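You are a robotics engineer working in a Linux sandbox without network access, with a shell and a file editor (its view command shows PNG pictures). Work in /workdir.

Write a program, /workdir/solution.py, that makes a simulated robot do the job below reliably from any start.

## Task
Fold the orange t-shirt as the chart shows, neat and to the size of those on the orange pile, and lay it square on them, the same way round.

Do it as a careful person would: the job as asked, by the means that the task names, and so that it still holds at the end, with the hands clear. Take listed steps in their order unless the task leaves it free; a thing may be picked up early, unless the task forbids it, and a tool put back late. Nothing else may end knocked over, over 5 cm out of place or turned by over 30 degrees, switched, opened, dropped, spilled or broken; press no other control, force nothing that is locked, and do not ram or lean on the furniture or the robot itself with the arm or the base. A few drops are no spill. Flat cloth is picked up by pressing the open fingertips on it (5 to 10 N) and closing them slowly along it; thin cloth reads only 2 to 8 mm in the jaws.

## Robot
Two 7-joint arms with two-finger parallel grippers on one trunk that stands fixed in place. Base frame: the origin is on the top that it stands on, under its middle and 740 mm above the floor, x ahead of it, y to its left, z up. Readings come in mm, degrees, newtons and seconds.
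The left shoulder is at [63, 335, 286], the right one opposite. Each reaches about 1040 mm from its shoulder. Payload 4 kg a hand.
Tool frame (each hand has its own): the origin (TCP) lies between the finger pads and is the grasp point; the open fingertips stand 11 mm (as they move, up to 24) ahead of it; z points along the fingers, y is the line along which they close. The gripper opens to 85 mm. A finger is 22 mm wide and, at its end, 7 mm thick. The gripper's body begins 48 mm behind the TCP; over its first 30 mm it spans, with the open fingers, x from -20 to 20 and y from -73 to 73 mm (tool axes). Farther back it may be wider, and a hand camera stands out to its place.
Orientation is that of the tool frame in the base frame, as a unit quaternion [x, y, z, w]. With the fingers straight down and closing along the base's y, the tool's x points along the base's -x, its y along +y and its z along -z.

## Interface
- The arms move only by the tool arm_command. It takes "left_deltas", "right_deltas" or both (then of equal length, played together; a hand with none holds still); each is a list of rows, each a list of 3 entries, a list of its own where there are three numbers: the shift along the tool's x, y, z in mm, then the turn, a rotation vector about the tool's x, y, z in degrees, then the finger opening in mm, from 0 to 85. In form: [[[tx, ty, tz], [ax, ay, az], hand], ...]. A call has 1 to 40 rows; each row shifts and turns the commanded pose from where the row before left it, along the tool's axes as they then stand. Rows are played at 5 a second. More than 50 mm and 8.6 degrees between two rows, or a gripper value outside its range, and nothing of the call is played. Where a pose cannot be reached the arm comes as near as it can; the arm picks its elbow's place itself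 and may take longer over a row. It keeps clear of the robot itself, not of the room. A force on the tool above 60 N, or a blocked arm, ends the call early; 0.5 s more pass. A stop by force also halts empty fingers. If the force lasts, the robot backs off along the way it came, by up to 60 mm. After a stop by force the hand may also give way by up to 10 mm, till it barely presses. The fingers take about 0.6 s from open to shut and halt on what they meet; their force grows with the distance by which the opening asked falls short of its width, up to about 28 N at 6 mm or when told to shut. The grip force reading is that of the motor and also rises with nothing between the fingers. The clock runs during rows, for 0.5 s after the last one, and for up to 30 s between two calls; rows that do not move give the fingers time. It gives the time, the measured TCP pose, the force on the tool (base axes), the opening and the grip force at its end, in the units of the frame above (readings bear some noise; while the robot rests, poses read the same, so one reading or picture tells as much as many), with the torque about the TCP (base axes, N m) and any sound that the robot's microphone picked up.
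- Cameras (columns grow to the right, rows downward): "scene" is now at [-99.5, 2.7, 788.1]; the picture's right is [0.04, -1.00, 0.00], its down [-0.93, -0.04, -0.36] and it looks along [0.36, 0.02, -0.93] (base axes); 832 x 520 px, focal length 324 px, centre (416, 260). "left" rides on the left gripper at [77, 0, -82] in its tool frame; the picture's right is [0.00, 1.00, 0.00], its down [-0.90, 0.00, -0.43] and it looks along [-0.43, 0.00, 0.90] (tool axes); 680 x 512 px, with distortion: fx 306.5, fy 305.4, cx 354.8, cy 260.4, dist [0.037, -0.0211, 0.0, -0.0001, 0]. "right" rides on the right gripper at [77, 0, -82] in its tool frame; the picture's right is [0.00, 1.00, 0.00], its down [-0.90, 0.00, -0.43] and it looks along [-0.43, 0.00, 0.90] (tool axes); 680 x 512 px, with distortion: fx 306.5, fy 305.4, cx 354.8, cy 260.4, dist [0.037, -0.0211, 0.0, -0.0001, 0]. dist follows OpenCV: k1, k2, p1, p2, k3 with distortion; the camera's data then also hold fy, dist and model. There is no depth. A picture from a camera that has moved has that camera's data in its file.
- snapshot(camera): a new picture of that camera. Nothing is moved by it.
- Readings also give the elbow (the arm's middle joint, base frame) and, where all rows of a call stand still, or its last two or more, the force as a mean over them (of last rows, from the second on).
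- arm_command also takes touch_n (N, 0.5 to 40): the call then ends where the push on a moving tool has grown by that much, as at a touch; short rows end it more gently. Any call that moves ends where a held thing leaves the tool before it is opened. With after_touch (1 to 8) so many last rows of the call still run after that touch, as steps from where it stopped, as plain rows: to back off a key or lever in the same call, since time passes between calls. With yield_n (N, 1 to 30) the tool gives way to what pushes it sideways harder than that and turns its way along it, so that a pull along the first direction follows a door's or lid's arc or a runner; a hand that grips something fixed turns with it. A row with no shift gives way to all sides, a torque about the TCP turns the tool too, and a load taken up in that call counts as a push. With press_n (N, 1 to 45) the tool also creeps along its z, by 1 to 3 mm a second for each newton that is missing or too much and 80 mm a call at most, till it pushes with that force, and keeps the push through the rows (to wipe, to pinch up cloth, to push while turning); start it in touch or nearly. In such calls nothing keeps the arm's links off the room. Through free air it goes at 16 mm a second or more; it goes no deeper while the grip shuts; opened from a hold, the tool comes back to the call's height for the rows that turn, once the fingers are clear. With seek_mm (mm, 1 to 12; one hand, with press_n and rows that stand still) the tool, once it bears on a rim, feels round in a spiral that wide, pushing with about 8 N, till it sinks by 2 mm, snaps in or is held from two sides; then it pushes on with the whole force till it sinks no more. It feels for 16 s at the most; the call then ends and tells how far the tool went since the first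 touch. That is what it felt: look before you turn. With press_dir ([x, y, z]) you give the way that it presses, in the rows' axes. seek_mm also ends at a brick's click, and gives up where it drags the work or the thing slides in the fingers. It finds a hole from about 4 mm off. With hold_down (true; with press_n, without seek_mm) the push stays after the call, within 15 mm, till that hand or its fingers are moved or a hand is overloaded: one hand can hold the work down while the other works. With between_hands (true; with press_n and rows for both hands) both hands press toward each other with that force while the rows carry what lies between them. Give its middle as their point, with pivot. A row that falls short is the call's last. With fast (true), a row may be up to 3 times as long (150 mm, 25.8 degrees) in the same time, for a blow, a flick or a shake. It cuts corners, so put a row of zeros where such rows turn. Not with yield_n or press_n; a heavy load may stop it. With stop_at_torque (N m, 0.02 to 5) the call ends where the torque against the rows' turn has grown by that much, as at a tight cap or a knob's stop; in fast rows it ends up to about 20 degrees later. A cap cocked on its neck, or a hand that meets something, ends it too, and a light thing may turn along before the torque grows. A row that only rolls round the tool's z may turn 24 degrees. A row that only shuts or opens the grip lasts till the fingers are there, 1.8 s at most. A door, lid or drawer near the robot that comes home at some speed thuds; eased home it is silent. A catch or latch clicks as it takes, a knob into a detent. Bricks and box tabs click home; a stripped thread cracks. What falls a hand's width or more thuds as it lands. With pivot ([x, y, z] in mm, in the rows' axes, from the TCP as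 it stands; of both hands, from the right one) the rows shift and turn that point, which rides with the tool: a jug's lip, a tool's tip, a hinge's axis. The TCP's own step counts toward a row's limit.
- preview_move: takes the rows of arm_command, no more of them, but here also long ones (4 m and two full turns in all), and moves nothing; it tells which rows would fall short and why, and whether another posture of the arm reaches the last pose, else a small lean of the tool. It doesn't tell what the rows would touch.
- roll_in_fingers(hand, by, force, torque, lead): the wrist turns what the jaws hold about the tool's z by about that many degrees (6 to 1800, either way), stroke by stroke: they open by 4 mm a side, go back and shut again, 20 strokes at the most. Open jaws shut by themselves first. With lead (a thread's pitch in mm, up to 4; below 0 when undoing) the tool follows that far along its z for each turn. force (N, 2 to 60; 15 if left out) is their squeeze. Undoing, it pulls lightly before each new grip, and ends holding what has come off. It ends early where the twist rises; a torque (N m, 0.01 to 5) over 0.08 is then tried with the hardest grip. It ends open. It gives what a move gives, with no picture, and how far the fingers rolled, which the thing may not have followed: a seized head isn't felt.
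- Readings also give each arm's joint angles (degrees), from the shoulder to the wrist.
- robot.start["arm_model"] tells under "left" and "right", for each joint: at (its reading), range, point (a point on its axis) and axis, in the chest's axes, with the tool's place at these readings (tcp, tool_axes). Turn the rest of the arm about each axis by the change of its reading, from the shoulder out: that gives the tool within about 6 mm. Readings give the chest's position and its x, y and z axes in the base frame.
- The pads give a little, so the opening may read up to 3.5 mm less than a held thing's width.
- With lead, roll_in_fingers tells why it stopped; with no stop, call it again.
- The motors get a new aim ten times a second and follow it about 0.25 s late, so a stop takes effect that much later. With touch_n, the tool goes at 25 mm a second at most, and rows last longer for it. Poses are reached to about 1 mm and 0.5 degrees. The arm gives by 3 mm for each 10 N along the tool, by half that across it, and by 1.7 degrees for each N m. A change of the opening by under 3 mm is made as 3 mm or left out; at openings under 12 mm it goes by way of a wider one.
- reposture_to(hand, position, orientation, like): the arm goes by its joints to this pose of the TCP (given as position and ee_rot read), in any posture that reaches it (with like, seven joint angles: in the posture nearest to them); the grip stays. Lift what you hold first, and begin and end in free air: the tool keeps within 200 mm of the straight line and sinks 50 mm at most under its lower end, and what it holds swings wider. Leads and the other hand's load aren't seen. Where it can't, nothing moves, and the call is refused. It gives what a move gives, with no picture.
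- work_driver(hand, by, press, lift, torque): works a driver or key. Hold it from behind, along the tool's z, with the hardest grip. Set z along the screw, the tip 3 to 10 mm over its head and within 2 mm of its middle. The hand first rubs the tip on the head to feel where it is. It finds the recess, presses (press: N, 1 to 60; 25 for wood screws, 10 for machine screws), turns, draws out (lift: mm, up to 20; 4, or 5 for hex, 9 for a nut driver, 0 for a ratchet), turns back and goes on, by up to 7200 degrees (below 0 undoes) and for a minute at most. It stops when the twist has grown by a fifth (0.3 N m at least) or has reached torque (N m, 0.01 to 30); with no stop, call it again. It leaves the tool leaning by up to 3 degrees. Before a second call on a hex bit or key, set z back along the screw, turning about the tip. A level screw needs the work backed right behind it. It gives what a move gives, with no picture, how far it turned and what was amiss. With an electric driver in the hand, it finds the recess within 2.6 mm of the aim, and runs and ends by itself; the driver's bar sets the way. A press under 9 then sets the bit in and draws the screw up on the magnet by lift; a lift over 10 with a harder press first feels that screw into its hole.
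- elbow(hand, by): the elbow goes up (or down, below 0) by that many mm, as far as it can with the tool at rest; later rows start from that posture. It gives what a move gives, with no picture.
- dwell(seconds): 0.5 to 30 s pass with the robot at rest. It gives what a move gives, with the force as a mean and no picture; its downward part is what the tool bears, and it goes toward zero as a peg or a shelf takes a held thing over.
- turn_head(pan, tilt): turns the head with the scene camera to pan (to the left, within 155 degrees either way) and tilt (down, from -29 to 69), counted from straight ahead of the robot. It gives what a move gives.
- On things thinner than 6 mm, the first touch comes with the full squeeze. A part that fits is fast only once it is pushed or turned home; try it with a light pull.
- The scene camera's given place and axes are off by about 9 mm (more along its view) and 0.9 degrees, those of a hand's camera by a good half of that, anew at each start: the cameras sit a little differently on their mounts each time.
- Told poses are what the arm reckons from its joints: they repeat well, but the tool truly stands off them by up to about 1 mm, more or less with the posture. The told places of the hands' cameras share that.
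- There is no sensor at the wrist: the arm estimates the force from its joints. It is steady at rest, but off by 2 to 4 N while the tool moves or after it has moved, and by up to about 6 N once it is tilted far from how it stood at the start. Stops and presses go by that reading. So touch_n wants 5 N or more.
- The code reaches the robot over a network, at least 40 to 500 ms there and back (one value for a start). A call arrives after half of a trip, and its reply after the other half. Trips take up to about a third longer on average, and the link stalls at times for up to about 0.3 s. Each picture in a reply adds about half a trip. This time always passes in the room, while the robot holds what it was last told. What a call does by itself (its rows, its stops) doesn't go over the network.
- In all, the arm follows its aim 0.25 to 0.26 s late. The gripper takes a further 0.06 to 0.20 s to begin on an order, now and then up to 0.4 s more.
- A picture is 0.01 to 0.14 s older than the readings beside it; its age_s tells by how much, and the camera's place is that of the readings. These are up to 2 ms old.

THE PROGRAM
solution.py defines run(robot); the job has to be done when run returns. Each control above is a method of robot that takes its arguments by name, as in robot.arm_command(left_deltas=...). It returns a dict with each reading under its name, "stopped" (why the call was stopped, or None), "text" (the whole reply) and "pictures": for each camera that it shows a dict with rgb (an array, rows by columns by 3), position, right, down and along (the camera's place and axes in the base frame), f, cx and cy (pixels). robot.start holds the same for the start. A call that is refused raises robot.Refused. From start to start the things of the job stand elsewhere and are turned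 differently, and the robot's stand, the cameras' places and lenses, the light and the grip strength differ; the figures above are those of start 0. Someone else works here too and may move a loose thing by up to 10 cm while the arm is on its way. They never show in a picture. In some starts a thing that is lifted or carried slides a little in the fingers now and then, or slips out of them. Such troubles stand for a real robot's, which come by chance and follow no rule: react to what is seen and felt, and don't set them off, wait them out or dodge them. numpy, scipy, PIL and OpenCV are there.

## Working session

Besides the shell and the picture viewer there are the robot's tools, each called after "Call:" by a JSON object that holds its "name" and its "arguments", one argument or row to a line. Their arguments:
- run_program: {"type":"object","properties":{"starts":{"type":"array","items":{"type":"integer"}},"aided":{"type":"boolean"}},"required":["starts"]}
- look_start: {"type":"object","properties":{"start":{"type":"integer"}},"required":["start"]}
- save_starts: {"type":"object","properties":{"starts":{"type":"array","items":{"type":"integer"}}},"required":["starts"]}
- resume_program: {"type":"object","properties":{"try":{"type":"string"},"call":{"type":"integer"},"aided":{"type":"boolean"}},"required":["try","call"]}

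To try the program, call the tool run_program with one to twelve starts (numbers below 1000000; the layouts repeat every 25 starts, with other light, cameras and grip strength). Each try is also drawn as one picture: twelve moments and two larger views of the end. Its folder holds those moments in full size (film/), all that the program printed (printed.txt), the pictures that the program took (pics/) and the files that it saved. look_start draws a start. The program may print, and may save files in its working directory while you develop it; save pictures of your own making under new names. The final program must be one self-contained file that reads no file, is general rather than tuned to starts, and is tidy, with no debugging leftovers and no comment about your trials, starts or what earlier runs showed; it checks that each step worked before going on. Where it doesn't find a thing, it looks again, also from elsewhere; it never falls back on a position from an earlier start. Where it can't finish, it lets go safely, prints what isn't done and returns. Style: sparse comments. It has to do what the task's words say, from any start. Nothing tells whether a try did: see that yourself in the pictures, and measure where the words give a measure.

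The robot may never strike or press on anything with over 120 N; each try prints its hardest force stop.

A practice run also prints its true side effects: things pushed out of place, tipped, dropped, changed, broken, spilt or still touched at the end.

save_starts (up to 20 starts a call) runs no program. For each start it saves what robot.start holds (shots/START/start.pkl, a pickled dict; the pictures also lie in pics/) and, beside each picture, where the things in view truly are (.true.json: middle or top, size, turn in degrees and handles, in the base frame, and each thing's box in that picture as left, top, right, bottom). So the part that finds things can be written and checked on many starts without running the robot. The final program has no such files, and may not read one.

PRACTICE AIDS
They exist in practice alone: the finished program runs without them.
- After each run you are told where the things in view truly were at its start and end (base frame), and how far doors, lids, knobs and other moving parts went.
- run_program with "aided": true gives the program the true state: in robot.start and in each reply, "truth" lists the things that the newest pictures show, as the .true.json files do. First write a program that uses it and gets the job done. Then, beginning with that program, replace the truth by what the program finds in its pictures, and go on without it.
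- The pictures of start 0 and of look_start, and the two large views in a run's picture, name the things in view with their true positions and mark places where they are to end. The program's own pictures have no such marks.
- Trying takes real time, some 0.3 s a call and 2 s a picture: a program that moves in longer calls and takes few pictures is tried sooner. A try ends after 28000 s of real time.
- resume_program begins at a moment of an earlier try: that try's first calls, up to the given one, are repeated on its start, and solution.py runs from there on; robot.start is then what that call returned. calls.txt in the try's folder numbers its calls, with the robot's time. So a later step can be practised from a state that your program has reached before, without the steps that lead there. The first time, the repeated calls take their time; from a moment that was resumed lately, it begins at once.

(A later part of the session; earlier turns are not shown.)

```bash
cd /workdir; cat dev/motion.py; cat dev/vision.py
```

```text
"""Folds the loose orange t-shirt as the chart shows and lays it on the orange pile."""
from collections import namedtuple
from itertools import product

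import cv2
import numpy as np
from scipy import ndimage
from scipy.optimize import least_squares
from scipy.spatial.transform import Rotation


class Failed(Exception):
    """A step did not work."""


# ---------------------------------------------------------------- geometry (mm, degrees)

def vec(*a):
    return np.array(a, float)


def norm(v):
    return np.linalg.norm(v, axis=-1)


def unit(v):
    return np.asarray(v, float) / np.maximum(norm(v), 1e-9)[..., None]


def way(degrees):
    return np.stack([np.cos(np.radians(degrees)), np.sin(np.radians(degrees))], -1)


def angle(v):
    return np.degrees(np.arctan2(v[..., 1], v[..., 0]))


def wrap(degrees):
    return (degrees + 180) % 360 - 180


def left_of(v):
    return vec(-v[1], v[0])


def raised(points, z):
    points = np.asarray(points, float)[..., :2]
    return np.concatenate([points, np.broadcast_to(z, points.shape[:-1])[..., None]], -1)


def lattice(first, second):
    return np.stack(np.meshgrid(first, second, indexing="ij"), -1).astype(float)


class Frame:
    """On the table: u runs toward a shirt's collar, v to the left of that."""

    def __init__(self, origin, degrees):
        self.origin, self.degrees = np.array(origin[:2], float), float(degrees)
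        self.u = way(self.degrees)
        self.v = left_of(self.u)

    def at(self, u, v=0.):
        return self.origin + np.multiply.outer(u, self.u) + np.multiply.outer(v, self.v)

    def world(self, points):
        return self.at(*np.moveaxis(np.asarray(points, float), -1, 0))

    def local(self, points):
        d = np.asarray(points)[..., :2] - self.origin
        return np.stack([d @ self.u, d @ self.v], -1)


# ---------------------------------------------------------------- arm model
# A hand pose is [x, y, z of the fingertips, yaw, lean x, lean y]. At zero lean the fingers point
# down; they close across the yaw's direction, and the camera stands out on the opposite side.

HANDS = ("left", "right")
SHOULDER = {"left": vec(60, 330, 286), "right": vec(60, -330, 286)}
UPPER_ARM, FOREARM, WRIST_TO_TIP, TCP_TO_TIP = 421., 314., 333., 23.
# Spheres (x, y, z from the fingertips, radius) in tool axes; the last one is the wrist.
HAND_BALLS = np.array([
    [0, 0, -22, 24], [0, 30, -68, 30], [0, -30, -68, 30], [0, 0, -108, 45], [77, 0, -113, 32],
    [0, 0, -165, 45], [52, 24, -198, 33], [52, -24, -198, 33], [0, 0, -255, 46], [0, 0, -333, 54]], float)
ARM_RADII = np.r_[HAND_BALLS[:, 3], 46, 46, 48, 56, 52, 52, 54]
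# Capsules (end, end, radius): the arms' columns and shoulders, then the camera post.
TRUNK = [((60, y, low), (60, y, 290), r) for y in (330, -330) for low, r in ((0, 55), (270, 64))]
TRUNK += [((0, 0, 0), (0, 0, 25), 50), ((0, 0, 85), (45, 0, 85), 27),
          ((0, 0, 100), (-140, 0, 740), 24), ((-120, 0, 780), (-120, 0, 800), 80)]
LEANS = lattice(*[np.arange(-80, 81, 10)] * 2).reshape(-1, 2)
LEANS = LEANS[norm(LEANS) < 84]


def tool_axes(pose):
    flat = pose.reshape(-1, 6)
    lean = Rotation.from_rotvec(np.radians(np.c_[flat[:, 5], -flat[:, 4], 0 * flat[:, 4]]))
    c, s = way(flat[:, 3]).T
    upright = np.stack([-c, -s, 0 * c, -s, c, 0 * c, 0 * c, 0 * c, 0 * c - 1], -1).reshape(-1, 3, 3)
    return (lean.as_matrix() @ upright).reshape(pose.shape[:-1] + (3, 3))


def heading(hand, point):
    inward = -30 if hand == "left" else 30
    return wrap(angle(point[..., :2] - SHOULDER[hand][:2]) - inward) + inward


def arm_shape(hand, pose):
    """Spheres along the arm with its elbow up, and by how much it oversteps its joint ranges."""
    axes = tool_axes(pose)
    balls = pose[..., None, :3] + HAND_BALLS[:, :3] @ np.swapaxes(axes, -1, -2)
    wrist, shoulder = balls[..., -1, :], SHOULDER[hand]
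    reach = wrist - shoulder
    span, ahead = norm(reach), unit(reach)
    up = unit(vec(0, 0, 1) - ahead * ahead[..., 2:])
    held = span.clip(150, 734)[..., None]
    along = (held ** 2 + UPPER_ARM ** 2 - FOREARM ** 2) / (2 * held)
    elbow = shoulder + along * ahead + np.sqrt((UPPER_ARM ** 2 - along ** 2).clip(0)) * up
    forearm = unit(wrist - elbow)
    bend = np.degrees(np.arccos((forearm * axes[..., 2]).sum(-1).clip(-1, 1)))
    hinge = np.cross(forearm, axes[..., 2]) + .3 * np.cross(up, ahead)
    roll = pose[..., 3] - heading(hand, wrist) - 180
    roll += wrap(angle((hinge[..., None] * axes[..., [1, 0]]).sum(-2) * vec(-1, 1)) - roll)
    # An arm that reaches past the other one's column has to pass in front of it.
    tip_past, wrist_past = (-np.sign(shoulder[1]) * p[..., 1] - 330 for p in (pose, wrist))
    share = (tip_past / (tip_past - wrist_past).clip(1)).clip(0, 1)
    behind = (150 - pose[..., 0] - share * (wrist[..., 0] - pose[..., 0])) * (tip_past / 40).clip(0, 1)
    over = np.stack([252 - span, span - 712, 3 * (bend - 106), 2 * (abs(roll) - 155),
                     130 - norm(reach[..., :2]), behind], -1)
    links = [wrist + (elbow - wrist) * k for k in (.25, .5, .75, 1)]
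    links += [elbow + (shoulder - elbow) * k for k in (.22, .44, .66)]
    return np.concatenate([balls, np.stack(links, -2)], -2), over


def capsule_gap(balls, radii, capsules):
    a, b = (np.array([c[i] for c in capsules], float) for i in (0, 1))
    d = balls[..., None, :] - a
    k = ((d * (b - a)).sum(-1) / ((b - a) ** 2).sum(-1)).clip(0, 1)
    gap = norm(d - k[..., None] * (b - a)) - radii[:, None] - [c[2] for c in capsules]
    return gap.reshape(balls.shape[:-2] + (-1,))


def arm_strain(hand, pose, obstacles, spare=0.):
    balls, over = arm_shape(hand, pose)
    n = len(HAND_BALLS) + 2
    near = 14 + spare - capsule_gap(balls[..., :n, :], ARM_RADII[:n], TRUNK + obstacles)
    low = 8 + ARM_RADII[3:n] - balls[..., 3:n, 2]
    return balls, np.concatenate([over + spare * vec(1, 1, 1, 2, 0, 0), near, low], -1).clip(0)


def pair_strain(a, b, spare=0.):
    square = (a * a).sum(-1)[..., None] + (b * b).sum(-1)[..., None, :] - 2 * a @ np.swapaxes(b, -1, -2)
    gap = np.sqrt(square.clip(0)) - ARM_RADII[:, None] - ARM_RADII
    return (20 + spare - gap).clip(0).reshape(gap.shape[:-2] + (-1,))


def strain(poses, obstacles, spare=0.):
    a, left = arm_strain("left", poses[..., :6], obstacles, spare)
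    b, right = arm_strain("right", poses[..., 6:], obstacles, spare)
    return np.concatenate([left, right, pair_strain(a, b, spare)], -1)


# ---------------------------------------------------------------- vision

# The flat shirt, in a frame at the middle of its hem; side is always the sign of v on the side meant.
LENGTH, HALF_WIDTH, SLEEVE = 480., 176., vec(365, 262)
OUTLINE = vec((0, HALF_WIDTH), (287, HALF_WIDTH), (287, 215), SLEEVE, (415, 205), (LENGTH, 55))
OUTLINE = np.r_[OUTLINE, OUTLINE[::-1] * vec(1, -1)]


class View:
    """A picture with its camera; error is the mount's shift (mm) and turn (degrees) in camera axes."""

    def __init__(self, picture, error=np.zeros(6)):
        self.picture, self.rgb = picture, np.ascontiguousarray(picture["rgb"])
        axes = np.array([picture["right"], picture["down"], picture["along"]], float).T
        self.place = np.array(picture["position"], float) + axes @ error[:3]
        self.axes = axes @ Rotation.from_rotvec(error[3:], degrees=True).as_matrix()
        self.focal = vec(picture["f"], picture.get("fy", picture["f"]))
        self.centre = vec(picture["cx"], picture["cy"])
        self.dist = np.array(picture.get("dist", np.zeros(5)), float)

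    def pixels(self, points):
        d = (np.asarray(points, float) - self.place) @ self.axes
        p = d[..., :2] / d[..., 2:].clip(1)
        r2 = (p * p).sum(-1, keepdims=True)
        k1, k2, p1, p2, k3 = self.dist
        q = p * (1 + r2 * (k1 + r2 * (k2 + r2 * k3)) + 2 * (p @ vec(p2, p1))[..., None]) + r2 * vec(p2, p1)
        return np.where(r2 < 3, q * self.focal + self.centre, -1e3)

    def ground(self, pixels, z):
        p = ((np.asarray(pixels, float) - self.centre) / self.focal).reshape(-1, 1, 2)
        p = cv2.undistortPoints(p, np.eye(3), self.dist).reshape(-1, 2)
        rays = np.c_[p, np.ones(len(p))] @ self.axes.T
        hits = self.place + rays * ((z - self.place[2]) / rays[:, 2:].clip(None, -1e-3))
        return hits[:, :2].reshape(np.shape(pixels))

    def sample(self, image, grid, z):
        """The image at a grid of points on the level z; zero outside the picture."""
        p = self.pixels(raised(grid, z)).astype(np.float32)
        return cv2.remap(image, p[..., 0], p[..., 1], cv2.INTER_LINEAR)

    def orange(self):
        """Above 0.5 on orange cloth."""
        r, g, b = np.moveaxis(cv2.GaussianBlur(self.rgb.astype(np.float32), (0, 0), .7), -1, 0)
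        return ((r - g) / (r + g + 12) / .44).clip(0, 1) * (b < .62 * r + 8)

    def cloth(self, grid, z):
        """1 on orange cloth, -1 on anything light, 0 where black fingers or the picture's rim hide it."""
        red = self.rgb[..., 0].astype(np.float32)
        light = self.sample(cv2.erode(red, np.ones((7, 7))), grid, z) > .6 * np.percentile(red, 80)
        return np.where(self.sample(self.orange(), grid, z) > .5, 1., -1. * light)

    def coloured(self):
        """Above 0.5 on anything of a strong colour."""
        rgb = cv2.GaussianBlur(self.rgb.astype(np.float32), (0, 0), 1.)
        return np.ptp(rgb, axis=-1) / (rgb.max(-1) + 30) * 1.15

    def blank(self, points):
        """Paints over what lies within these points' hull."""
        self.rgb = cv2.fillConvexPoly(self.rgb.copy(), np.int32(hull(self.pixels(points))), (90, 90, 90))

    def outlines(self, z, least, measure=orange):
        """The orange patches' outlines on the level z, largest first."""
        fine = cv2.resize(measure(self), None, fx=2, fy=2, interpolation=cv2.INTER_LINEAR) > .5
        contours = cv2.findContours(fine.astype(np.uint8), cv2.RETR_EXTERNAL, cv2.CHAIN_APPROX_NONE)[0]
        shapes = [self.ground((c[:, 0] - .5) / 2, z) for c in contours if len(c) > 40]
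        return [evenly(s) for s in sorted(shapes, key=area, reverse=True) if least < area(s) < 3e5]


def area(outline):
    return cv2.contourArea(outline.astype(np.float32))


def hull(outline):
    return cv2.convexHull(outline.astype(np.float32))[:, 0].astype(float)


def depth_in(outline, points):
    """How far inside the outline each point lies; below zero outside."""
    contour = outline.astype(np.float32)
    depths = [cv2.pointPolygonTest(contour, (float(x), float(y)), True) for x, y in points.reshape(-1, 2)]
    return np.reshape(depths, points.shape[:-1])


def along(polygon, step):
    loop = np.vstack([polygon, polygon[:1]])
    run = np.r_[0, np.cumsum(norm(np.diff(loop, axis=0)))]
    return np.stack([np.interp(np.arange(0, run[-1], step), run, column) for column in loop.T], -1)


def evenly(outline):
    """Smoothed, anticlockwise, with a point every 2 mm."""
    loop = along(ndimage.gaussian_filter1d(outline, 1.5, axis=0, mode="wrap"), 2.)
    return loop if cv2.contourArea(loop.astype(np.float32), True) > 0 else loop[::-1]


def fit_line(points):
    """A point on the line and its direction, heedless of strays."""
    dx, dy, x, y = cv2.fitLine(points.astype(np.float32), cv2.DIST_WELSCH, 3, .01, .01).ravel()
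    return vec(x, y), vec(dx, dy)


def crossing(a, b):
    return a[0] + a[1] * (left_of(b[1]) @ (b[0] - a[0])) / (left_of(b[1]) @ a[1])


def corners(loop, reach=30):
    """Sharp corners with straight sides: (point, inward direction, place along the outline)."""
    before, after = np.roll(loop, reach, 0) - loop, np.roll(loop, -reach, 0) - loop
    opening = (angle(before) - angle(after)) % 360
    found = []
    for i in np.flatnonzero((opening == ndimage.minimum_filter1d(opening, 41, mode="wrap")) & (opening < 122)):
        sides = [loop[(i + s * np.arange(5, reach + 6)) % len(loop)] for s in (-1, 1)]
        lines = [fit_line(s) for s in sides]
        bow = max(abs((s - p) @ left_of(d)).max() for s, (p, d) in zip(sides, lines))
        point = crossing(*lines)
        if bow < 4 and norm(point - loop[i]) < 12:
            found.append((point, unit(unit(before[i]) + unit(after[i])), 2. * i))
    return found


# The hem's corners as the wearer's right and left one, and the directions from them into the cloth.
Hem = namedtuple("Hem", "corners inward outline")


def find_hem(view):
    found = []
    for loop in view.outlines(3., 40000.):
        for a, b in product(corners(loop), repeat=2):
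            span, run = norm(a[0] - b[0]), (b[2] - a[2]) % (2. * len(loop))
            if 280 < span < 390 and run < 1.2 * span:
                found.append((abs(span - 335) + abs(run - 350), Hem(vec(b[0], a[0]), vec(b[1], a[1]), loop)))
    return min(found, key=lambda f: f[0])[1] if found else None


def find_neck(loop, expected):
    """The frame at the middle between the collar's tips; of all notches, the one most like the expected."""
    bulges = np.sort(cv2.convexHull(loop.astype(np.float32), returnPoints=False).ravel())
    found = []
    for i, j in zip(bulges, np.roll(bulges, -1)):
        arc = loop[np.arange(i, i + (j - i) % len(loop) + 1) % len(loop)]
        neck = Frame((arc[0] + arc[-1]) / 2, angle(arc[-1] - arc[0]) - 90)
        shift, turn = norm(neck.origin - expected.origin), abs(wrap(neck.degrees - expected.degrees))
        if 70 < norm(arc[-1] - arc[0]) < 135 and 7 < -neck.local(arc)[:, 0].min() < 45 and shift < 190 and turn < 45:
            found.append((shift + 3 * turn, neck))
    return min(found, key=lambda f: f[0])[1] if found else None


def border(points, axis, sign, low, high):
    """The outermost coordinate `axis` of an outline, as a line in the other one from low to high."""
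    bands = [points[abs(points[:, 1 - axis] - at) < 2.5] for at in np.arange(low, high, 4.)]
    rim = [band[(sign * band[:, axis]).argmax()][[1 - axis, axis]] for band in bands if len(band)]
    if len(rim) < 4:
        raise Failed("an edge of the shirt is not where it should be")
    (x, y), (dx, dy) = fit_line(np.array(rim))
    return np.poly1d([dy / dx, y - x * dy / dx])


def front_edge(view, on_table):
    """The longest straight border, light inside, that has all the given points inside."""
    grid = on_table.mean(0) + lattice(*[np.arange(-700, 701, 4)] * 2)
    grey = view.sample(view.rgb.astype(np.float32).mean(-1), grid, 0.)
    plain = ndimage.minimum_filter((grey > 0) & (view.sample(view.orange(), grid, 0.) < .4), 9)
    fall = -np.stack(np.gradient(ndimage.gaussian_filter(np.log(grey + 4), 1.2)), -1)
    steep = norm(fall)
    ridge = plain & (steep > .02) & (steep > .8 * ndimage.maximum_filter(steep, 3))
    points, directions = grid[ridge], angle(fall[ridge])
    best = np.zeros(len(points), bool)
    for degrees in np.arange(0, 360, .7):
        offsets = points @ way(degrees)
        fits = (abs(wrap(directions - degrees)) < 15) & (offsets > (on_table @ way(degrees)).max())
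        if fits.sum() > best.sum():
            counts = np.convolve(np.bincount((offsets[fits] // 4 + 400).astype(int)), [1, 1, 1])
            fits &= abs(offsets - (counts.argmax() - 400.5) * 4) < 6
            best = max(best, fits, key=np.sum)
    if best.sum() < 120:
        return None
    point, direction = fit_line(points[best])
    inward = left_of(direction) * np.sign(left_of(direction) @ (on_table.mean(0) - point))
    return Frame(point, angle(inward))


def find_spread(loop, expected, side):
    """The spread shirt's frame, from its neck, its hem and the flank on a side that lies open."""
    neck = find_neck(loop, Frame(expected.at(LENGTH), expected.degrees))
    if neck is None:
        return None
    degrees = expected.degrees if abs(wrap(neck.degrees - expected.degrees)) < 15 else neck.degrees
    frame = Frame(neck.origin - LENGTH * way(degrees), degrees)
    for _ in range(3):
        points = frame.local(loop)
        origin = frame.at(border(points, 0, -1, -70, 70)(0), border(points, 1, side, 40, 240)(20) - side * HALF_WIDTH)
        frame = Frame(origin, angle(neck.origin - origin))
    return frame


def centre_line(loop, frame, low, high):
    """The frame moved onto the middle between the two flanks, as they run from low to high."""
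    middle = sum(border(frame.local(loop), 1, side, low, high) for side in (-1, 1)) / 2
    return Frame(frame.at(0., middle(0)), frame.degrees + np.degrees(np.arctan(middle[1])))


# A folded shirt: its frame stands in the middle, mark is the middle of its round print.
Folded = namedtuple("Folded", "frame length width mark")


def fit_box(loop, degrees):
    rim = along(hull(loop), 2.)
    box = Frame(rim.mean(0), degrees)
    for _ in range(2):
        ends = [border(box.local(rim), 0, sign, -70, 70) for sign in (-1, 1)]
        flanks = [border(box.local(rim), 1, sign, -80, 80) for sign in (-1, 1)]
        slant = np.degrees(np.arctan((sum(flanks)[1] - sum(ends)[1]) / 4))
        box = Frame(box.at(sum(ends)(0) / 2, sum(flanks)(0) / 2), box.degrees + slant)
    return Folded(box, (ends[1] - ends[0])(0), (flanks[1] - flanks[0])(0), None)


def find_print(view, rim, z):
    """The middle of the round print inside a convex outline."""
    grid = lattice(*[np.arange(low, high, 1.5) for low, high in zip(rim.min(0), rim.max(0))])
    inside = cv2.fillConvexPoly(np.zeros(grid.shape[:2], np.uint8), np.int32((rim - grid[0, 0]) / 1.5)[:, ::-1], 1)
    room = 1.5 * ndimage.distance_transform_edt(inside & (view.sample(view.orange(), grid, z) < .5))
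    return grid[room > .7 * room.max()].mean(0) if 35 < room.max() < 65 else None


def find_pile(view, z, near):
    """The top shirt's print lies toward its fold end."""
    for loop in sorted(view.outlines(z, 22000.), key=lambda o: norm(o.mean(0) - near)):
        rim = hull(loop)
        middle, sides, degrees = cv2.minAreaRect(rim.astype(np.float32))
        boxy = 160 < min(sides) and max(sides) < 320 and area(rim) > .86 * np.prod(sides)
        mark = find_print(view, rim, z) if boxy else None
        if mark is not None:
            return fit_box(loop, degrees + 90 * round(wrap(angle(middle - mark) - degrees) / 90))._replace(mark=mark)
    return None
```

```bash
cd /workdir; cat dev/devlog.py dev/grid.py dev/loc.py dev/build.py dev/dry.py dev/dry2.sh dev/mock.py; cat runs/014_start3/log.txt | head -120; ls runs/014_start3 runs/014_start3/*/ | head -80
```

```text
import time as _time
_T0=_time.time()
def log(*a):
    with open('log.txt','a') as f: print(*a,file=f)
def I(x): return str(np.round(np.asarray(x,float)).astype(int).tolist()).replace(' ','')
def log_move(arms,paths):
    l=arms.reply; o=f"t={l['time']:.1f} r={_time.time()-_T0:.0f} {l['stopped'] or ''}"; bad=False
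    for h in paths:
        e=arms.pose[h]-paths[h][-1]; bad|=norm(e[:3])>9 or norm(e[3:])>5
        o+=f" | {h[0]} {I(arms.pose[h])} e{norm(e[:3]):.0f}/{norm(e[3:]):.0f} F{I(l[h+'_ft_force'])} w{l[h+'_gripper_width']}"
    log(o)
    odd=[x for x in l['text'].split('\n') if x and not x.startswith(('left_','right_','chest','head','time','left j','right j'))]
    if l['stopped'] or bad or any('reach' in x or 'sound' in x for x in odd): log('   !!',I(l['left_joint angles']),I(l['right_joint angles']),I(arms.both()),odd)
def what(j,n_obst):
    nb=len(HAND_BALLS); nc=len(TRUNK)+n_obst; m=6+(nb+2)*nc+nb-1
    if j>=2*m: return f'pair {divmod(j-2*m,len(ARM_RADII))}'
    k=j%m
    return 'LR'[j//m]+' '+(['near','far','bend','roll','axis','behind'][k] if k<6 else f'ball/cap {divmod(k-6,nc)}' if k<6+(nb+2)*nc else 'low')
def log_plan(rows,obst):
    s=strain(rows,obst)
    if s.max()>7:
        i,j=map(int,np.unravel_index(s.argmax(),s.shape))
        log(f'   plan strain {s.max():.0f} row {i+1}/{len(rows)} {what(j,len(obst))} at',I(rows[i]))
def truth(reply,name='orange t-shirt'):
    for x in reply.get('truth') or []:
        if x['name']==name: return x
def log_truth(tag,reply):
    x=truth(reply)
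    if x: log('##',tag,"t=0",np.int32(x['own_corners']).tolist(),np.int32(x['neck']).tolist(),'top',x['top_z'],'c',np.int32(x['corners']).tolist())
def log_view(tag,view,frame=None,z=4.,marks=()):
    if frame is None: g=lattice(np.arange(600,-120,-1.5),np.arange(400,-440,-1.5)); px=lambda p:((400-p[1])/1.5,(600-p[0])/1.5)
    else: g=frame.world(lattice(np.arange(170,-170,-1.),np.arange(170,-170,-1.))); px=lambda p:(170-frame.local(p)[1],170-frame.local(p)[0])
    im=np.ascontiguousarray(view.sample(view.rgb,g,z)[...,::-1])
    for p in marks: cv2.circle(im,tuple(int(round(x)) for x in px(p)),2,(255,255,0),-1)
    cv2.imwrite(f'o_{tag}.png',im)
def log_survey(job,scene,piles,hems,exact,clutter):
    p=job.pile; log('survey hand',job.hand,np.round(job.errors[job.hand],1).tolist(),'scene',np.round(job.errors['scene'],1).tolist(),'top %.1f'%job.top,'pile',I(p.frame.origin),round(p.frame.degrees,1),I([p.length,p.width]),I(p.frame.local(p.mark)),'edge',I(job.edge.origin@job.edge.u),round(job.edge.degrees,1),'clutter',I(clutter),len(job.arms.obstacles))
    x=truth(job.robot.start)
    if x: log('   hem err',I(exact-np.array(x['own_corners'])[:2,:2]))
    x=truth(job.robot.start,'folded orange t-shirt')
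    if x: T=Frame(x['centre'],x['yaw']+90); log('   pile err',I(T.local(p.frame.origin)),round(wrap(p.frame.degrees-T.degrees),1))
    log_view('start',scene,marks=list(exact)+list(clutter)+list(job.pile_corners(0.)))
    for i,(v,_) in enumerate(piles): log_view(f'pile{i}',View(v.picture,job.errors[job.hand]),p.frame,job.top-8,job.pile_corners(0.))
def log_hang(job):
    for c in ('scene',job.hand): cv2.imwrite(f'o_hang_{c[0] if c=="scene" else "h"}.png',job.look(c).rgb[...,::-1])
def log_side(job):
    h=job.hand; p=job.pile.frame.origin; yaw=heading(h,p)+180+100; yaw+=wrap(job.pile.frame.degrees-yaw+45)%90-45
    job.arms.travel({h:np.r_[p-150*way(yaw),130,yaw,0,0]},{h:85.},ROUGHLY) if norm(p-150*way(yaw)-SHOULDER[h][:2])>200 else None
    cv2.imwrite('o_side.png',job.look(h).rgb[...,::-1])
VAR=__VAR__
PER=__PER__
import sys,cv2,numpy as np,os
# grid.py run starts(comma) tags(comma) scale [rows per start group]
run=sys.argv[1]; starts=sys.argv[2].split(','); tags=sys.argv[3].split(','); sc=float(sys.argv[4]); per=int(sys.argv[5]) if len(sys.argv)>5 else 1
crop=eval(sys.argv[6]) if len(sys.argv)>6 else (60,400,100,500)
H,W=crop[1]-crop[0],crop[3]-crop[2]; ims=[]
for s in starts:
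    for t in tags:
        f=f'/workdir/runs/{run}_start{s}/o_{t}.png'; a=np.zeros((H,W,3),np.uint8)
        if os.path.exists(f):
            b=cv2.imread(f)
            if b.shape[:2]==(480,560): a=b[crop[0]:crop[1],crop[2]:crop[3]]
            else: k=min(H/b.shape[0],W/b.shape[1]); b=cv2.resize(b,None,fx=k,fy=k,interpolation=cv2.INTER_AREA)[:H,:W]; a[:b.shape[0],:b.shape[1]]=b
            m=a[...,2].astype(int)-a[...,1]>30
            if m.sum()>500: a=np.clip(a*(185/np.percentile(a[...,2][m],70)),0,255).astype(np.uint8)
        a=cv2.resize(a,None,fx=sc,fy=sc,interpolation=cv2.INTER_AREA if sc<1 else cv2.INTER_CUBIC); cv2.putText(a,f'{s}:{t}',(3,14),0,.5,(0,255,255),1); ims.append(a)
n=len(tags)*per
while len(ims)%n: ims.append(ims[0]*0)
cv2.imwrite('/workdir/pics/t.png',np.vstack([np.hstack(ims[i:i+n]) for i in range(0,len(ims),n)]))
import sys,re,numpy as np,json
L=json.load(open('/workdir/dev/layouts.json'))
for s in sys.argv[2].split(','):
    print('==',s)
    for l in open(f'/workdir/runs/{sys.argv[1]}_start{s}/log.txt'):
        m=re.match(r'## (\w+) t=\S+ (\[\[.*?\]\]) (\[.*?\]) top (\S+) c (.*)',l)
        if not m or m[1] not in sys.argv[3].split(','): continue
        own,neck,top,c=np.array(eval(m[2])),np.array(eval(m[3])),m[4],np.array(eval(m[5]))
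        mid=c.mean(0)[:2]; e=[c[1]-c[0]+c[2]-c[3],c[3]-c[0]+c[2]-c[1]]; e=[x[:2]/np.linalg.norm(x[:2]) for x in e]
        d=neck[:2]-mid; u=max(e+[-x for x in e],key=lambda x:x@d)
        if m[1][0]>='6':
            l=L[str(int(s)%25)]; mid=np.array(l['pile']); a=np.radians(l['pyaw']+90); u=np.array([np.cos(a),np.sin(a)])
        v=np.array([-u[1],u[0]]); f=lambda P:' '.join('(%d,%d,%d)'%((p[:2]-mid)@u,(p[:2]-mid)@v,p[2]) for p in P)
        print(m[1],'top',top,'hem',f(own[:2]),'cuff',f(own[2:]),'neck',f([neck]),'box',f(c))
import sys,json,pickle,re
mode=sys.argv[1] if len(sys.argv)>1 else 'dev'
parts=['motion','arms','vision']+(['devlog'] if mode=='dev' else [])+['plan','job']
s=''.join(open('/workdir/dev/'+f+'.py').read() for f in parts)
if mode=='dev':
    env={}; exec(open('/workdir/dev/var.txt').read(),env); d=env['PER']
    f={i:round(pickle.load(open(f'/workdir/shots/{i}/start.pkl','rb'))['pictures']['scene']['f'],2) for i in d}
    assert len(set(f.values()))==len(f)
    s=s.replace('__VAR__',repr(env['BASE'])).replace('__PER__',repr({f[i]:v for i,v in d.items()}))
else:
    s=''.join(l for l in s.splitlines(True) if not l.rstrip().endswith('# DEV'))
    assert 'VAR' not in s and 'log' not in s.replace('np.log','')
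open(sys.argv[2] if len(sys.argv)>2 else '/workdir/solution.py','w').write(s)
import sys,os,time,json,traceback
sys.path.insert(0,'/workdir/dev'); from mock import Mock
os.makedirs('/tmp/dry',exist_ok=True); os.chdir('/tmp/dry')
exec(open('/workdir/solution.py').read())
LAY=json.load(open('/workdir/dev/layouts.json'))
class Sim(Mock):
    def __init__(s,i):
        Mock.__init__(s,i); s.l=LAY[str(i%25)]; s.pile=Frame(s.l['pile'],s.l['pyaw']+90)
        hem=find_hem(View(s.start['pictures']['scene'])); c=np.array(s.l['hem'])
        s.shirt=Frame(c.mean(0),angle(c[1]-c[0])).world(Frame(hem.corners.mean(0),angle(hem.corners[1]-hem.corners[0])).local(hem.outline))
        sc=View(s.start['pictures']['scene']); s.icons=[o for o in sc.outlines(150.,150.) if area(o)<4000 and norm(sc.ground(sc.pixels(raised(o.mean(0),150.)),30.)-s.pile.origin)>220]
    def snapshot(s,camera):
        p=dict(s.start['pictures'][camera])
        if camera=='scene':
            t=np.radians(69); p.update(position=[-100,0,788],right=[0,-1,0],down=[-np.sin(t),0,-np.cos(t)],along=[np.cos(t),0,-np.sin(t)])
        else:
            r=Rotation.from_quat(s.s[camera+'_ee_rot']); p.update(position=s.s[camera+'_position']+r.apply([77,0,-82]),right=r.apply([0,1,0]),down=r.apply(unit([-.9,0,-.43])),along=r.apply(unit([-.43,0,.9])))
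        v=View(p); H,W=v.rgb.shape[:2]; g=v.ground(lattice(np.arange(W),np.arange(H)).transpose(1,0,2),0.)
        im=np.where((g@way(s.l['a'])<s.l['edge'])[...,None],200,110).astype(np.uint8).repeat(3,-1)
        def draw(o,z,c):
            q=v.pixels(raised(along(o,4.),z)); q=q[q[:,0]>-999]
            if len(q)>2: cv2.fillPoly(im,[np.int32(q*16)],c,cv2.LINE_AA,4)
        O=(200,80,35); draw(s.shirt,3,O); draw(s.pile.world([(115,103),(115,-103),(-115,-103),(-115,103)]),33,O); draw(s.pile.at(-43)+50*way(np.arange(0,360,10)),41,(230,230,230))
        for o in s.icons: draw(o,150,O)
        p['rgb']=im; return dict(s.s,pictures={camera:p})
FLAT=np.r_[OUTLINE[:6],[(464,0)],OUTLINE[6:]]
def hook(name,after):
    f=getattr(Job,name)
    def g(self,*a,**k): r=f(self,*a,**k); after(self,self.robot,*a); return r
    setattr(Job,name,g)
def put(s,frame,loc): s.loc=along(loc,4.); s.fr=frame; s.shirt=frame.world(s.loc)
hook('spread',lambda j,s,*a:put(s,j.plan.first,FLAT))
hook('fold_side',lambda j,s,side,*a:put(s,s.fr,np.c_[s.loc[:,0],side*np.minimum(side*s.loc[:,1],104)]))
hook('drag',lambda j,s,*a:put(s,j.plan.second,s.loc))
hook('fold_hem',lambda j,s,*a:put(s,s.fr,np.c_[np.maximum(s.loc[:,0],240),s.loc[:,1]]))
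_hl=hem_lift
def lifted(j,s,track,*a):
    if len(track)==3 and track[-1].points[0,2]==195: put(s,Frame(s.fr.at(-j.plan.pull),s.fr.degrees),s.loc)
hook('carry',lifted)
for i in sys.argv[1:]:
    open('log.txt','w').close(); t=time.time(); m=Sim(int(i))
    try: run(m)
    except Exception: traceback.print_exc()
    print('=====',i,'%.1f s'%(time.time()-t),'sim %.0f'%m.s['time'])
    L=open('log.txt').read().split('\n')
    print('\n'.join(l[:200] for l in L if len(sys.argv)==2 or 'strain' in l or 'FAIL' in l)+('' if len(sys.argv)==2 else '\n'+[l for l in L if 'BEST' in l][-1]))
#!/bin/bash
cd /workdir; A=(); B=(); k=0; for s in "$@"; do if ((k++%2)); then B+=($s); else A+=($s); fi; done
sed 's#/tmp/dry#/tmp/dry2#g' dev/dry.py > /tmp/dry2.py
OMP_NUM_THREADS=1 OPENBLAS_NUM_THREADS=1 python3 dev/dry.py "${A[@]}" > /tmp/a.txt 2>&1 &
OMP_NUM_THREADS=1 OPENBLAS_NUM_THREADS=1 python3 /tmp/dry2.py "${B[@]}" > /tmp/b.txt 2>&1; wait; cat /tmp/a.txt /tmp/b.txt | grep -v -E 'strain ([7-9]|1[01]) ' | cut -c1-150
import numpy as np, pickle, copy
from scipy.spatial.transform import Rotation as R
class Mock:
    class Refused(Exception): pass
    def __init__(s,i):
        import json
        s.start=pickle.load(open(f'/workdir/shots/{i}/start.pkl','rb')); s.start['truth']=json.load(open(f'/workdir/shots/{i}/pics/000_scene.true.json'))['things']
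        s.s=dict(s.start); s.s['text']=''; s.hd={}
    def arm_command(s,left_deltas=None,right_deltas=None,**k):
        s.s=dict(s.s); n=0
        if left_deltas and right_deltas: assert len(left_deltas)==len(right_deltas)
        for h,rows in (('left',left_deltas),('right',right_deltas)):
            if not rows: continue
            n=len(rows); assert 1<=n<=40
            p=np.array(s.s[h+'_position']); r=R.from_quat(s.s[h+'_ee_rot'])
            for t,a,w in rows:
                assert np.linalg.norm(t)<=50 and np.linalg.norm(a)<=8.6 and 0<=w<=85
                p=p+r.apply(t); r=r*R.from_rotvec(a,degrees=True)
            s.s[h+'_position']=p.tolist(); s.s[h+'_ee_rot']=r.as_quat().tolist(); s.s[h+'_gripper_width']=max(w,3)
            sg=1 if h=='right' else -1; sh=np.array([60,-330*sg]); z=r.apply([0,0,1]); wr=(p-310*z)[:2]-sh; hd=np.degrees(np.arctan2(wr[1],wr[0]))
            old=s.hd.get(h); s.hd[h]=hd; q=list(s.s[h+'_joint angles'])
            if old is None: o=np.array(s.start[h+'_position'])[:2]-sh; old=np.degrees(np.arctan2(o[1],o[0]))
            x=r.apply([-1,0,0]); l=np.cross([0,0,-1],z); n_=np.linalg.norm(l)
            if n_>1e-6: x=R.from_rotvec(-l/n_*np.arccos(-z[2])).apply(x)
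            guess=sg*q[6]-sum(a[2] for t,a,w in rows)-((hd-old+180)%360-180); roll=np.degrees(np.arctan2(x[1],x[0]))-hd-180
            q[6]=sg*(guess+(roll-guess+180)%360-180); s.s[h+'_joint angles']=q
        s.s['time']+=n*.2+.6
        return s.s
    def snapshot(s,camera): return s.s
    def turn_head(s,**k): return s.s
    def reposture_to(s,**k): return s.s
    def dwell(s,**k): return s.s
VAR {'hem': -39, 'back': 0, 'zend': 22, 'bite': 44.0, 'dir': 90, 'spot': (26, 10), 'lean': 22, 'sweep': 40}
t=6.0 r=10  | l [379,479,330,205,0,0] e1/0 F[-1,1,0] w85.1 | r [381,-479,330,155,0,0] e1/0 F[0,-1,-1] w85.1
t=12.9 r=22  | l [380,479,330,205,0,0] e1/0 F[-1,0,0] w85.1 | r [449,-402,320,86,0,0] e1/0 F[-2,-1,0] w85.1
t=18.3 r=31  | l [380,479,330,205,0,0] e0/0 F[0,1,0] w85.1 | r [471,-329,321,264,0,0] e1/1 F[0,-1,0] w85.1
t=22.1 r=40  | l [380,479,330,205,0,0] e0/0 F[-1,2,-1] w85.1 | r [226,-55,320,368,0,0] e2/0 F[-1,-1,-1] w85.1
t=27.7 r=51  | l [380,479,330,205,0,0] e0/0 F[-1,1,-1] w85.1 | r [314,-45,321,188,0,0] e1/1 F[-1,-2,1] w85.1
survey hand right [-2.1, 5.5, 2.0, -0.5, -0.3, -0.1] scene [-0.8, -4.8, 7.6, 0.5, -0.2, 0.1] top 36.4 pile [472,-361] -146.1 [227,204] [-39,5] edge -331 -135.2 clutter [[-21,-550],[-93,-477],[-166,-405],[-238,-335]] 4
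   hem err [[4,-2],[-1,3]]
   pile err [2,0] -1.1
plan -1 [240,40] 308 [170,-20] 300 120.0 911 [5,9,11,15,10,3] BEST
   hold 40 290 {'right': '[172,36,3,230,0,0]', 'left': '[385,-138,3,50,0,0]'}
   hold 59 290 {'left': '[172,36,3,50,0,0]', 'right': '[385,-138,3,230,0,0]'}
   hold 89 290 {'left': '[172,36,3,50,0,0]', 'right': '[385,-138,3,62,0,0]'}
   hold 120 290 {'right': '[172,36,3,230,0,0]', 'left': '[385,-138,3,230,0,0]'}
take {'right': '[172,36,3,230,0,0]', 'left': '[385,-138,3,50,0,0]'}
t=37.4 r=75  | l [384,-139,55,50,0,0] e3/0 F[-1,0,0] w40.3 | r [172,34,52,231,0,0] e2/0 F[-1,0,0] w40.3
t=38.4 r=84  | l [385,-139,7,50,0,0] e1/0 F[-1,2,1] w40.3 | r [172,36,5,231,0,0] e1/0 F[-1,0,1] w40.3
t=46.2 r=336  | r [173,36,3,230,0,0] e2/0 F[1,-1,7] w3.3 | l [385,-139,3,50,0,0] e4/0 F[-4,2,7] w3.6
t=51.4 r=461  | l [508,-66,487,106,11,-17] e5/0 F[-6,-2,0] w3.6 | r [192,-156,487,286,6,6] e3/1 F[4,2,0] w3.3
t=56.6 r=549  | l [236,319,13,128,-12,2] e1/1 F[-6,-4,-1] w3.6 | r [-29,112,13,308,-8,-18] e2/0 F[4,2,1] w3.3
t=58.5 r=581  | r [-29,111,13,308,-8,-18] e0/0 F[0,0,1] w36.3 | l [236,319,13,128,-12,2] e0/0 F[-1,1,-1] w36.3
t=63.7 r=627  | l [384,478,331,204,0,0] e4/1 F[0,1,1] w36.3 | r [381,-476,335,154,0,-1] e6/1 F[-1,1,0] w36.3
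## flat t=0 [[-37, 137, 2], [177, 299, -77], [428, 41, -128], [157, -137, 1]] [385, -112, 2] top 31.0 c [[-37, 137, 2], [203, -197, 6], [477, -3, -1], [172, 310, -48]]
side -1 True [107,250] -52 [[20,-175],[374,-211]]
   hold 11 16 {'right': '[-11,127,4,128,2,-3]', 'left': '[173,-167,4,128,-2,3]'}
   hold 14 16 {'right': '[-11,127,4,308,2,-3]', 'left': '[173,-167,4,128,-2,3]'}
take {'right': '[-11,127,4,128,2,-3]', 'left': '[173,-167,4,128,-2,3]'}
t=76.1 r=641  | l [175,-167,54,128,-2,3] e2/0 F[-1,1,-1] w36.3 | r [-11,129,56,128,2,-3] e3/0 F[0,0,0] w36.3
t=77.1 r=647  | l [172,-168,6,128,-2,3] e1/0 F[0,-1,-1] w36.3 | r [-10,127,7,128,3,-3] e1/0 F[0,-1,0] w36.3
t=80.9 r=706  | r [-10,128,4,128,3,-2] e4/1 F[0,2,7] w3.3 | l [174,-168,4,128,-2,3] e3/0 F[0,1,7] w3.6
   plan strain 8 row 6/9 pair (16, 9) at [257,-103,59,128,-7,-10,48,173,43,128,-18,3]
t=83.5 r=747  | l [295,-71,14,128,-10,-18] e6/1 F[-3,-1,0] w3.3 | r [75,193,16,128,-26,-5] e4/0 F[-1,1,0] w3.3
t=84.5 r=759  | r [83,199,17,128,-26,-5] e1/0 F[-1,1,-1] w26.1 | l [304,-65,15,128,-10,-18] e1/0 F[-1,1,-1] w26.4
t=85.8 r=771  | l [335,-40,14,128,-10,-18] e1/0 F[0,1,0] w26.4 | r [115,224,16,128,-26,-5] e1/0 F[-2,-1,-1] w26.1
t=90.6 r=790  | l [378,478,333,205,0,0] e3/0 F[-2,-1,0] w26.4 | r [380,-479,329,155,0,0] e1/0 F[-1,-1,-1] w26.1
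## drag t=0 [[77, 225, 17], [173, 305, -70], [431, 40, -125], [293, -31, 28]] [382, -116, 2] top 29.0 c [[17, 190, 11], [296, -174, 3], [478, -1, -7], [169, 315, -40]]
drag [[50,-107],[385,-111]]
   hold 23 24 {'right': '[55,159,8,298,-6,11]', 'left': '[263,-117,6,128,0,0]'}
take {'right': '[55,159,8,298,-6,11]', 'left': '[263,-117,6,128,0,0]'}
t=99.5 r=802  | l [261,-116,56,128,0,0] e2/0 F[-1,0,0] w44.6 | r [55,159,58,298,-5,11] e0/0 F[-2,1,0] w43.9
t=101.3 r=816  | l [263,-117,9,128,0,0] e0/0 F[-2,-1,2] w44.6 | r [54,160,11,298,-5,11] e1/0 F[-1,-2,0] w43.9
t=104.7 r=877  | r [54,163,7,298,-6,11] e5/0 F[-2,-1,8] w5.0 | l [264,-117,5,128,0,0] e4/0 F[-1,0,6] w5.0
t=106.7 r=915  | l [172,-183,11,122,-2,-1] e28/2 F[-1,1,1] w5.0 | r [-10,113,11,291,-1,2] e12/1 F[1,0,0] w5.0
   !! [58,52,-31,89,31,47,-42] [80,43,-26,108,31,34,-15] [172,-183,11,122,-2,-1,-10,113,11,291,-1,2] ['left hand out of reach, approached as far as the arm can: row 7 (row 7: the arm would meet the other arm; short by 10.0 mm and 1.0 degrees)']
t=108.6 r=954  | l [151,-199,14,119,-6,-3] e1/1 F[1,1,1] w5.0 | r [-19,106,14,290,-3,1] e0/0 F[0,0,0] w5.0
t=110.0 r=979  | r [-19,106,14,290,-3,1] e0/0 F[0,0,0] w36.0 | l [150,-199,15,120,-5,-3] e1/0 F[0,0,-1] w35.6
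t=112.4 r=1010  | l [152,-199,87,120,-7,-4] e755/85 F[-2,1,-2] w35.6 | r [-17,104,101,288,-4,0] e742/134 F[-1,-2,0] w36.0
   !! [40,72,-86,85,68,81,-64] [74,35,-35,102,21,49,-10] [152,-199,87,120,-7,-4,-17,104,101,288,-4,0] ['left hand out of reach, approached as far as the arm can: row 2 (row 2: the arm would meet the other arm; short by 15.0 mm and 0.0 degrees)']
t=117.0 r=1086  | l [378,478,335,205,-1,0] e5/0 F[-2,-1,-1] w35.6 | r [380,-478,332,152,0,-1] e2/0 F[0,0,0] w36.0
## half t=0 [[-1, 162, 15], [155, 274, 12], [434, 9, 7], [174, -126, 28]] [258, -218, 2] top 34.0 c [[-56, 129, 11], [165, -265, 3], [434, 9, 7], [155, 274, 12]]
side 1 True [10,176] -58 [[20,176],[367,271]]
   hold 40 47 {'right': '[157,258,7,122,-11,17]', 'left': '[428,7,3,122,0,0]'}
take {'right': '[157,258,7,122,-11,17]', 'left': '[428,7,3,122,0,0]'}
t=129.9 r=1316  | l [429,8,52,122,0,0] e1/0 F[-2,-1,0] w35.6 | r [156,260,58,123,-11,17] e3/0 F[-1,0,0] w36.0
t=130.9 r=1331  | l [428,8,6,123,0,0] e0/0 F[-1,0,1] w35.6 | r [158,256,8,122,-11,17] e3/0 F[-1,0,0] w36.0
t=138.6 r=1493  | r [157,259,7,122,-10,17] e4/1 F[0,-1,8] w3.6 | l [428,6,3,122,0,0] e3/1 F[-2,0,6] w2.6
t=142.4 r=1554  | l [186,-148,16,122,2,3] e4/0 F[-1,1,1] w2.6 | r [53,192,16,132,9,9] e5/0 F[1,0,0] w3.6
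t=143.4 r=1568  | r [45,187,17,132,9,9] e1/0 F[-1,0,-2] w26.4 | l [177,-154,17,122,2,3] e1/0 F[-2,0,-1] w26.1
t=147.3 r=1619  | l [143,-176,16,123,-1,1] e1/0 F[-1,0,0] w26.1 | r [11,165,17,132,5,7] e1/0 F[-1,-1,0] w26.4
t=148.2 r=1628  | l [144,-175,23,123,-1,1] e760/82 F[-1,2,0] w26.1 | r [11,165,60,132,6,6] e790/22 F[0,-2,0] w26.4
   !! [45,87,-97,88,86,97,-76] [101,37,2,101,9,37,-155] [144,-175,23,123,-1,1,11,165,60,132,6,6] ['left hand out of reach, approached as far as the arm can: row 1 (row 1: the arm would meet the other arm; short by 37.0 mm and 1.0 degrees)']
t=153.5 r=1682  | l [381,478,329,208,-1,0] e2/0 F[0,0,0] w26.1 | r [378,-480,330,154,1,0] e3/0 F[-2,-1,-1] w26.4
## strip t=0 [[1, 166, 17], [25, 192, 18], [164, -165, 17], [174, -122, 19]] [268, -207, 2] top 31.0 c [[-49, 133, 2], [170, -255, 10], [345, -154, 5], [87, 238, 11]]
strip ['-88', '-71', '-93', '-101', '79', '88', '94', '99']
   hold 157 299 {'left': '[-12,154,12,30,28,16]', 'right': '[82,226,10,220,18,16]'}
take {'left': '[-12,154,12,30,28,16]', 'right': '[82,226,10,220,18,16]'}
t=173.5 r=1998  | l [-12,152,63,31,28,16] e3/0 F[0,0,2] w36.0 | r [84,228,64,220,18,16] e5/0 F[-2,-2,1] w36.3
t=174.7 r=2031  | l [-11,154,15,31,28,16] e1/0 F[-1,0,3] w36.0 | r [82,225,14,220,18,16] e1/0 F[-1,0,0] w36.3
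t=184.9 r=2311  | l [-8,156,9,30,28,16] e7/0 F[0,-2,8] w3.6 | r [85,229,8,221,18,16] e7/0 F[-2,0,7] w3.3
t=187.5 r=2367  | l [-5,151,193,31,2,10] e2/1 F[-2,0,-2] w3.3 | r [95,213,191,221,-2,19] e4/0 F[-2,0,1] w3.3
## lift t=0 [[6, 164, 199], [47, 185, 207], [127, -91, 17], [138, -48, 20]] [231, -135, 2] top 214.0 c [[-39, 155, 198], [132, -181, 11], [307, -80, 5], [102, 222, 185]]
neck True [38,4] [38,11] 0
   plan strain 8 row 4/18 L ball/cap (4, 6) at [45,77,197,31,-11,0,144,139,196,221,-15,18]
t=192.2 r=2460  | l [173,-138,34,30,-11,19] e2/0 F[0,-1,-1] w3.3 | r [273,-75,32,220,-13,18] e2/0 F[-2,0,-1] w3.3
t=193.7 r=2481  | l [178,-148,34,30,-11,19] e0/0 F[-1,1,-2] w26.4 | r [279,-84,32,220,-13,18] e0/0 F[-2,0,1] w26.1
t=194.9 r=2496  | l [198,-182,34,30,-11,19] e0/0 F[-2,-1,0] w26.4 | r [299,-118,32,220,-13,18] e1/0 F[-3,-1,0] w26.1
   plan strain 7 row 6/25 pair (2, 2) at [211,-50,167,61,-1,10,299,-106,151,222,-19,19]
t=200.8 r=2506  | l [380,479,329,205,1,-1] e1/0 F[-2,1,0] w26.4 | r [189,-3,321,248,-1,0] e1/0 F[0,-1,-1] w85.1
## pack t=0 [[193, -159, 8], [249, -125, 5], [129, -92, 10], [138, -49, 19]] [231, -135, 2] top 44.0 c [[48, 14, 19], [131, -181, 10], [307, -80, 5], [189, 103, 18]]
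pack [168,-43] -58 [235,197] [[115,-99],[105,100]]
   hold 156 170 {'right': '[145,-173,12,132,13,-15]', 'left': '[286,-63,8,122,0,0]'}
take {'right': '[145,-173,12,132,13,-15]', 'left': '[286,-63,8,122,0,0]'}
t=210.7 r=2518  | l [289,-63,57,122,0,0] e3/0 F[0,0,1] w44.6 | r [145,-173,62,132,13,-15] e0/0 F[-1,-2,2] w44.6
t=211.7 r=2525  | l [286,-62,11,122,0,0] e1/1 F[-2,0,0] w44.6 | r [146,-173,15,132,13,-15] e1/0 F[1,-3,1] w44.6
t=219.9 r=2699  | r [148,-174,10,131,13,-15] e6/1 F[0,-1,8] w5.0 | l [286,-64,8,121,0,0] e4/0 F[-2,2,7] w5.3
t=227.7 r=2799  | l [538,-206,277,214,10,-11] e5/0 F[-1,1,1] w4.3 | r [645,-345,280,224,0,0] e3/0 F[-2,0,-1] w4.3
t=232.1 r=2850  | l [357,-330,59,214,12,-18] e1/1 F[-2,0,2] w4.3 | r [457,-474,60,223,-12,18] e2/0 F[0,3,2] w4.3
t=233.1 r=2861  | r [463,-483,59,224,-12,18] e1/0 F[-2,0,0] w25.7 | l [351,-321,59,214,13,-18] e1/1 F[-2,0,1] w26.4
t=234.4 r=2875  | l [329,-288,59,214,13,-18] e1/0 F[-2,1,2] w26.4 | r [485,-517,58,224,-12,18] e1/0 F[-2,0,0] w25.7
t=239.6 r=2895  | l [382,477,328,205,0,0] e3/0 F[0,1,-1] w26.4 | r [517,-366,320,176,0,0] e1/0 F[-1,-1,0] w85.1
## end t=0 [[372, -469, 40], [368, -413, 59], [478, -418, 47], [493, -379, 50]] [410, -394, 77] top 95.0 c [[319, -378, 54], [394, -513, 28], [592, -413, 51], [498, -243, 60]]
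end ('[8,6]', '[246,208]', '[19,-5]')
t=243.8 r=2902  | r [388,-237,130,304,0,0] e1/0 F[0,0,2] w85.1
t=249.4 r=2911  | l [379,480,331,205,0,0] e2/0 F[-1,1,1] w26.4 | r [379,-478,331,155,0,0] e1/0 F[-2,0,-1] w85.1
runs/014_start3:
calls.txt
film
film.png
log.txt
o_drag.png
o_end.png
o_flat.png
o_half.png
o_hang_h.png
o_hang_s.png
o_lift.png
o_pack.png
o_pile0.png
o_pile1.png
o_side.png
o_start.png
o_strip.png
pics
printed.txt
solution.py

runs/014_start3/film/:
00_0s.png
01_18s.png
02_46s.png
03_64s.png
04_76s.png
05_94s.png
06_112s.png
07_139s.png
08_166s.png
09_188s.png
10_228s.png
11_252s.png

runs/014_start3/pics/:
000_left.json
000_left.png
000_right.json
000_right.png
000_scene.json
000_scene.png
005_scene.json
005_scene.png
007_right.json
007_right.png
010_right.json
010_right.png
012_right.json
012_right.png
015_right.json
015_right.png
031_scene.json
031_scene.png
043_scene.json
043_scene.png
058_scene.json
058_scene.png
072_scene.json
072_scene.png
079_scene.json
079_scene.png
085_right.json
085_right.png
093_scene.json
093_scene.png
094_right.json
094_right.png
099_right.json
099_right.png
102_right.json
102_right.png
```

View /workdir/start0/pics/000_scene.png

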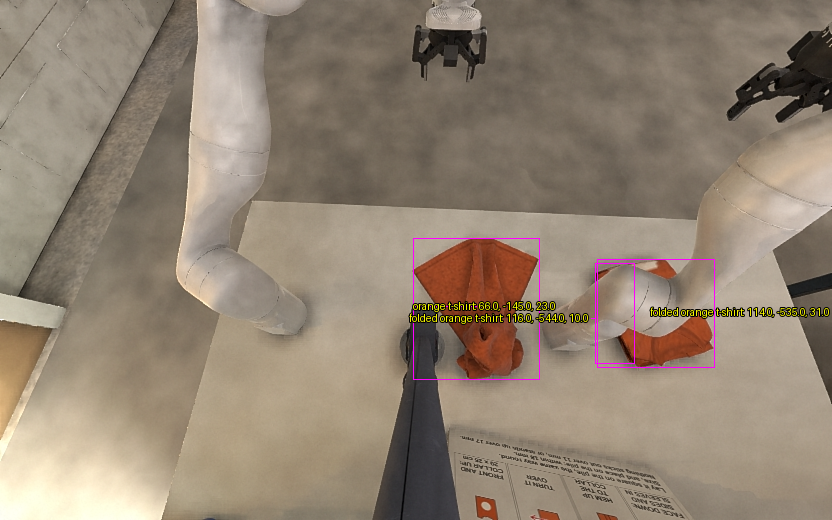

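```bash
cd /workdir; python3 dev/grid.py 014 2,0,4,13,9,3,7,20 pack,end,side 0.75 2 '(0,340,0,340)'; cp pics/t.png pics/a.png; python3 dev/grid.py 014 3,8,9,13 hang_h,hang_s,side 1 1 '(0,340,0,460)'; cp pics/t.png pics/b.png; cat runs/014_start2/calls.txt | tail -40 | cut -c1-200
```

```text
40 131.5 s arm_command
41 138.7 s arm_command
42 141.8 s arm_command
43 143.2 s arm_command
44 144.4 s arm_command
45 148.3 s arm_command
46 154.1 s reposture_to
47 157.1 s reposture_to
48 157.2 s snapshot
49 163.4 s arm_command
50 164.6 s arm_command
51 172.6 s arm_command
52 175.2 s arm_command
53 175.3 s snapshot
54 181.6 s arm_command
55 182.9 s arm_command
56 183.8 s arm_command
57 185.4 s arm_command
58 188.3 s arm_command
59 190.4 s arm_command
60 191.6 s arm_command
61 191.7 s snapshot
62 193.1 s elbow
63 194.8 s elbow
64 199.3 s arm_command
65 200.4 s arm_command
66 207.8 s arm_command
67 215.2 s arm_command
68 215.3 s snapshot
69 215.7 s snapshot
70 219.6 s arm_command
71 220.6 s arm_command
72 221.8 s arm_command
73 227.6 s arm_command
74 227.7 s snapshot
75 230.2 s arm_command
76 230.3 s snapshot
77 232.0 s arm_command
78 238.3 s reposture_to
79 240.1 s reposture_to
```

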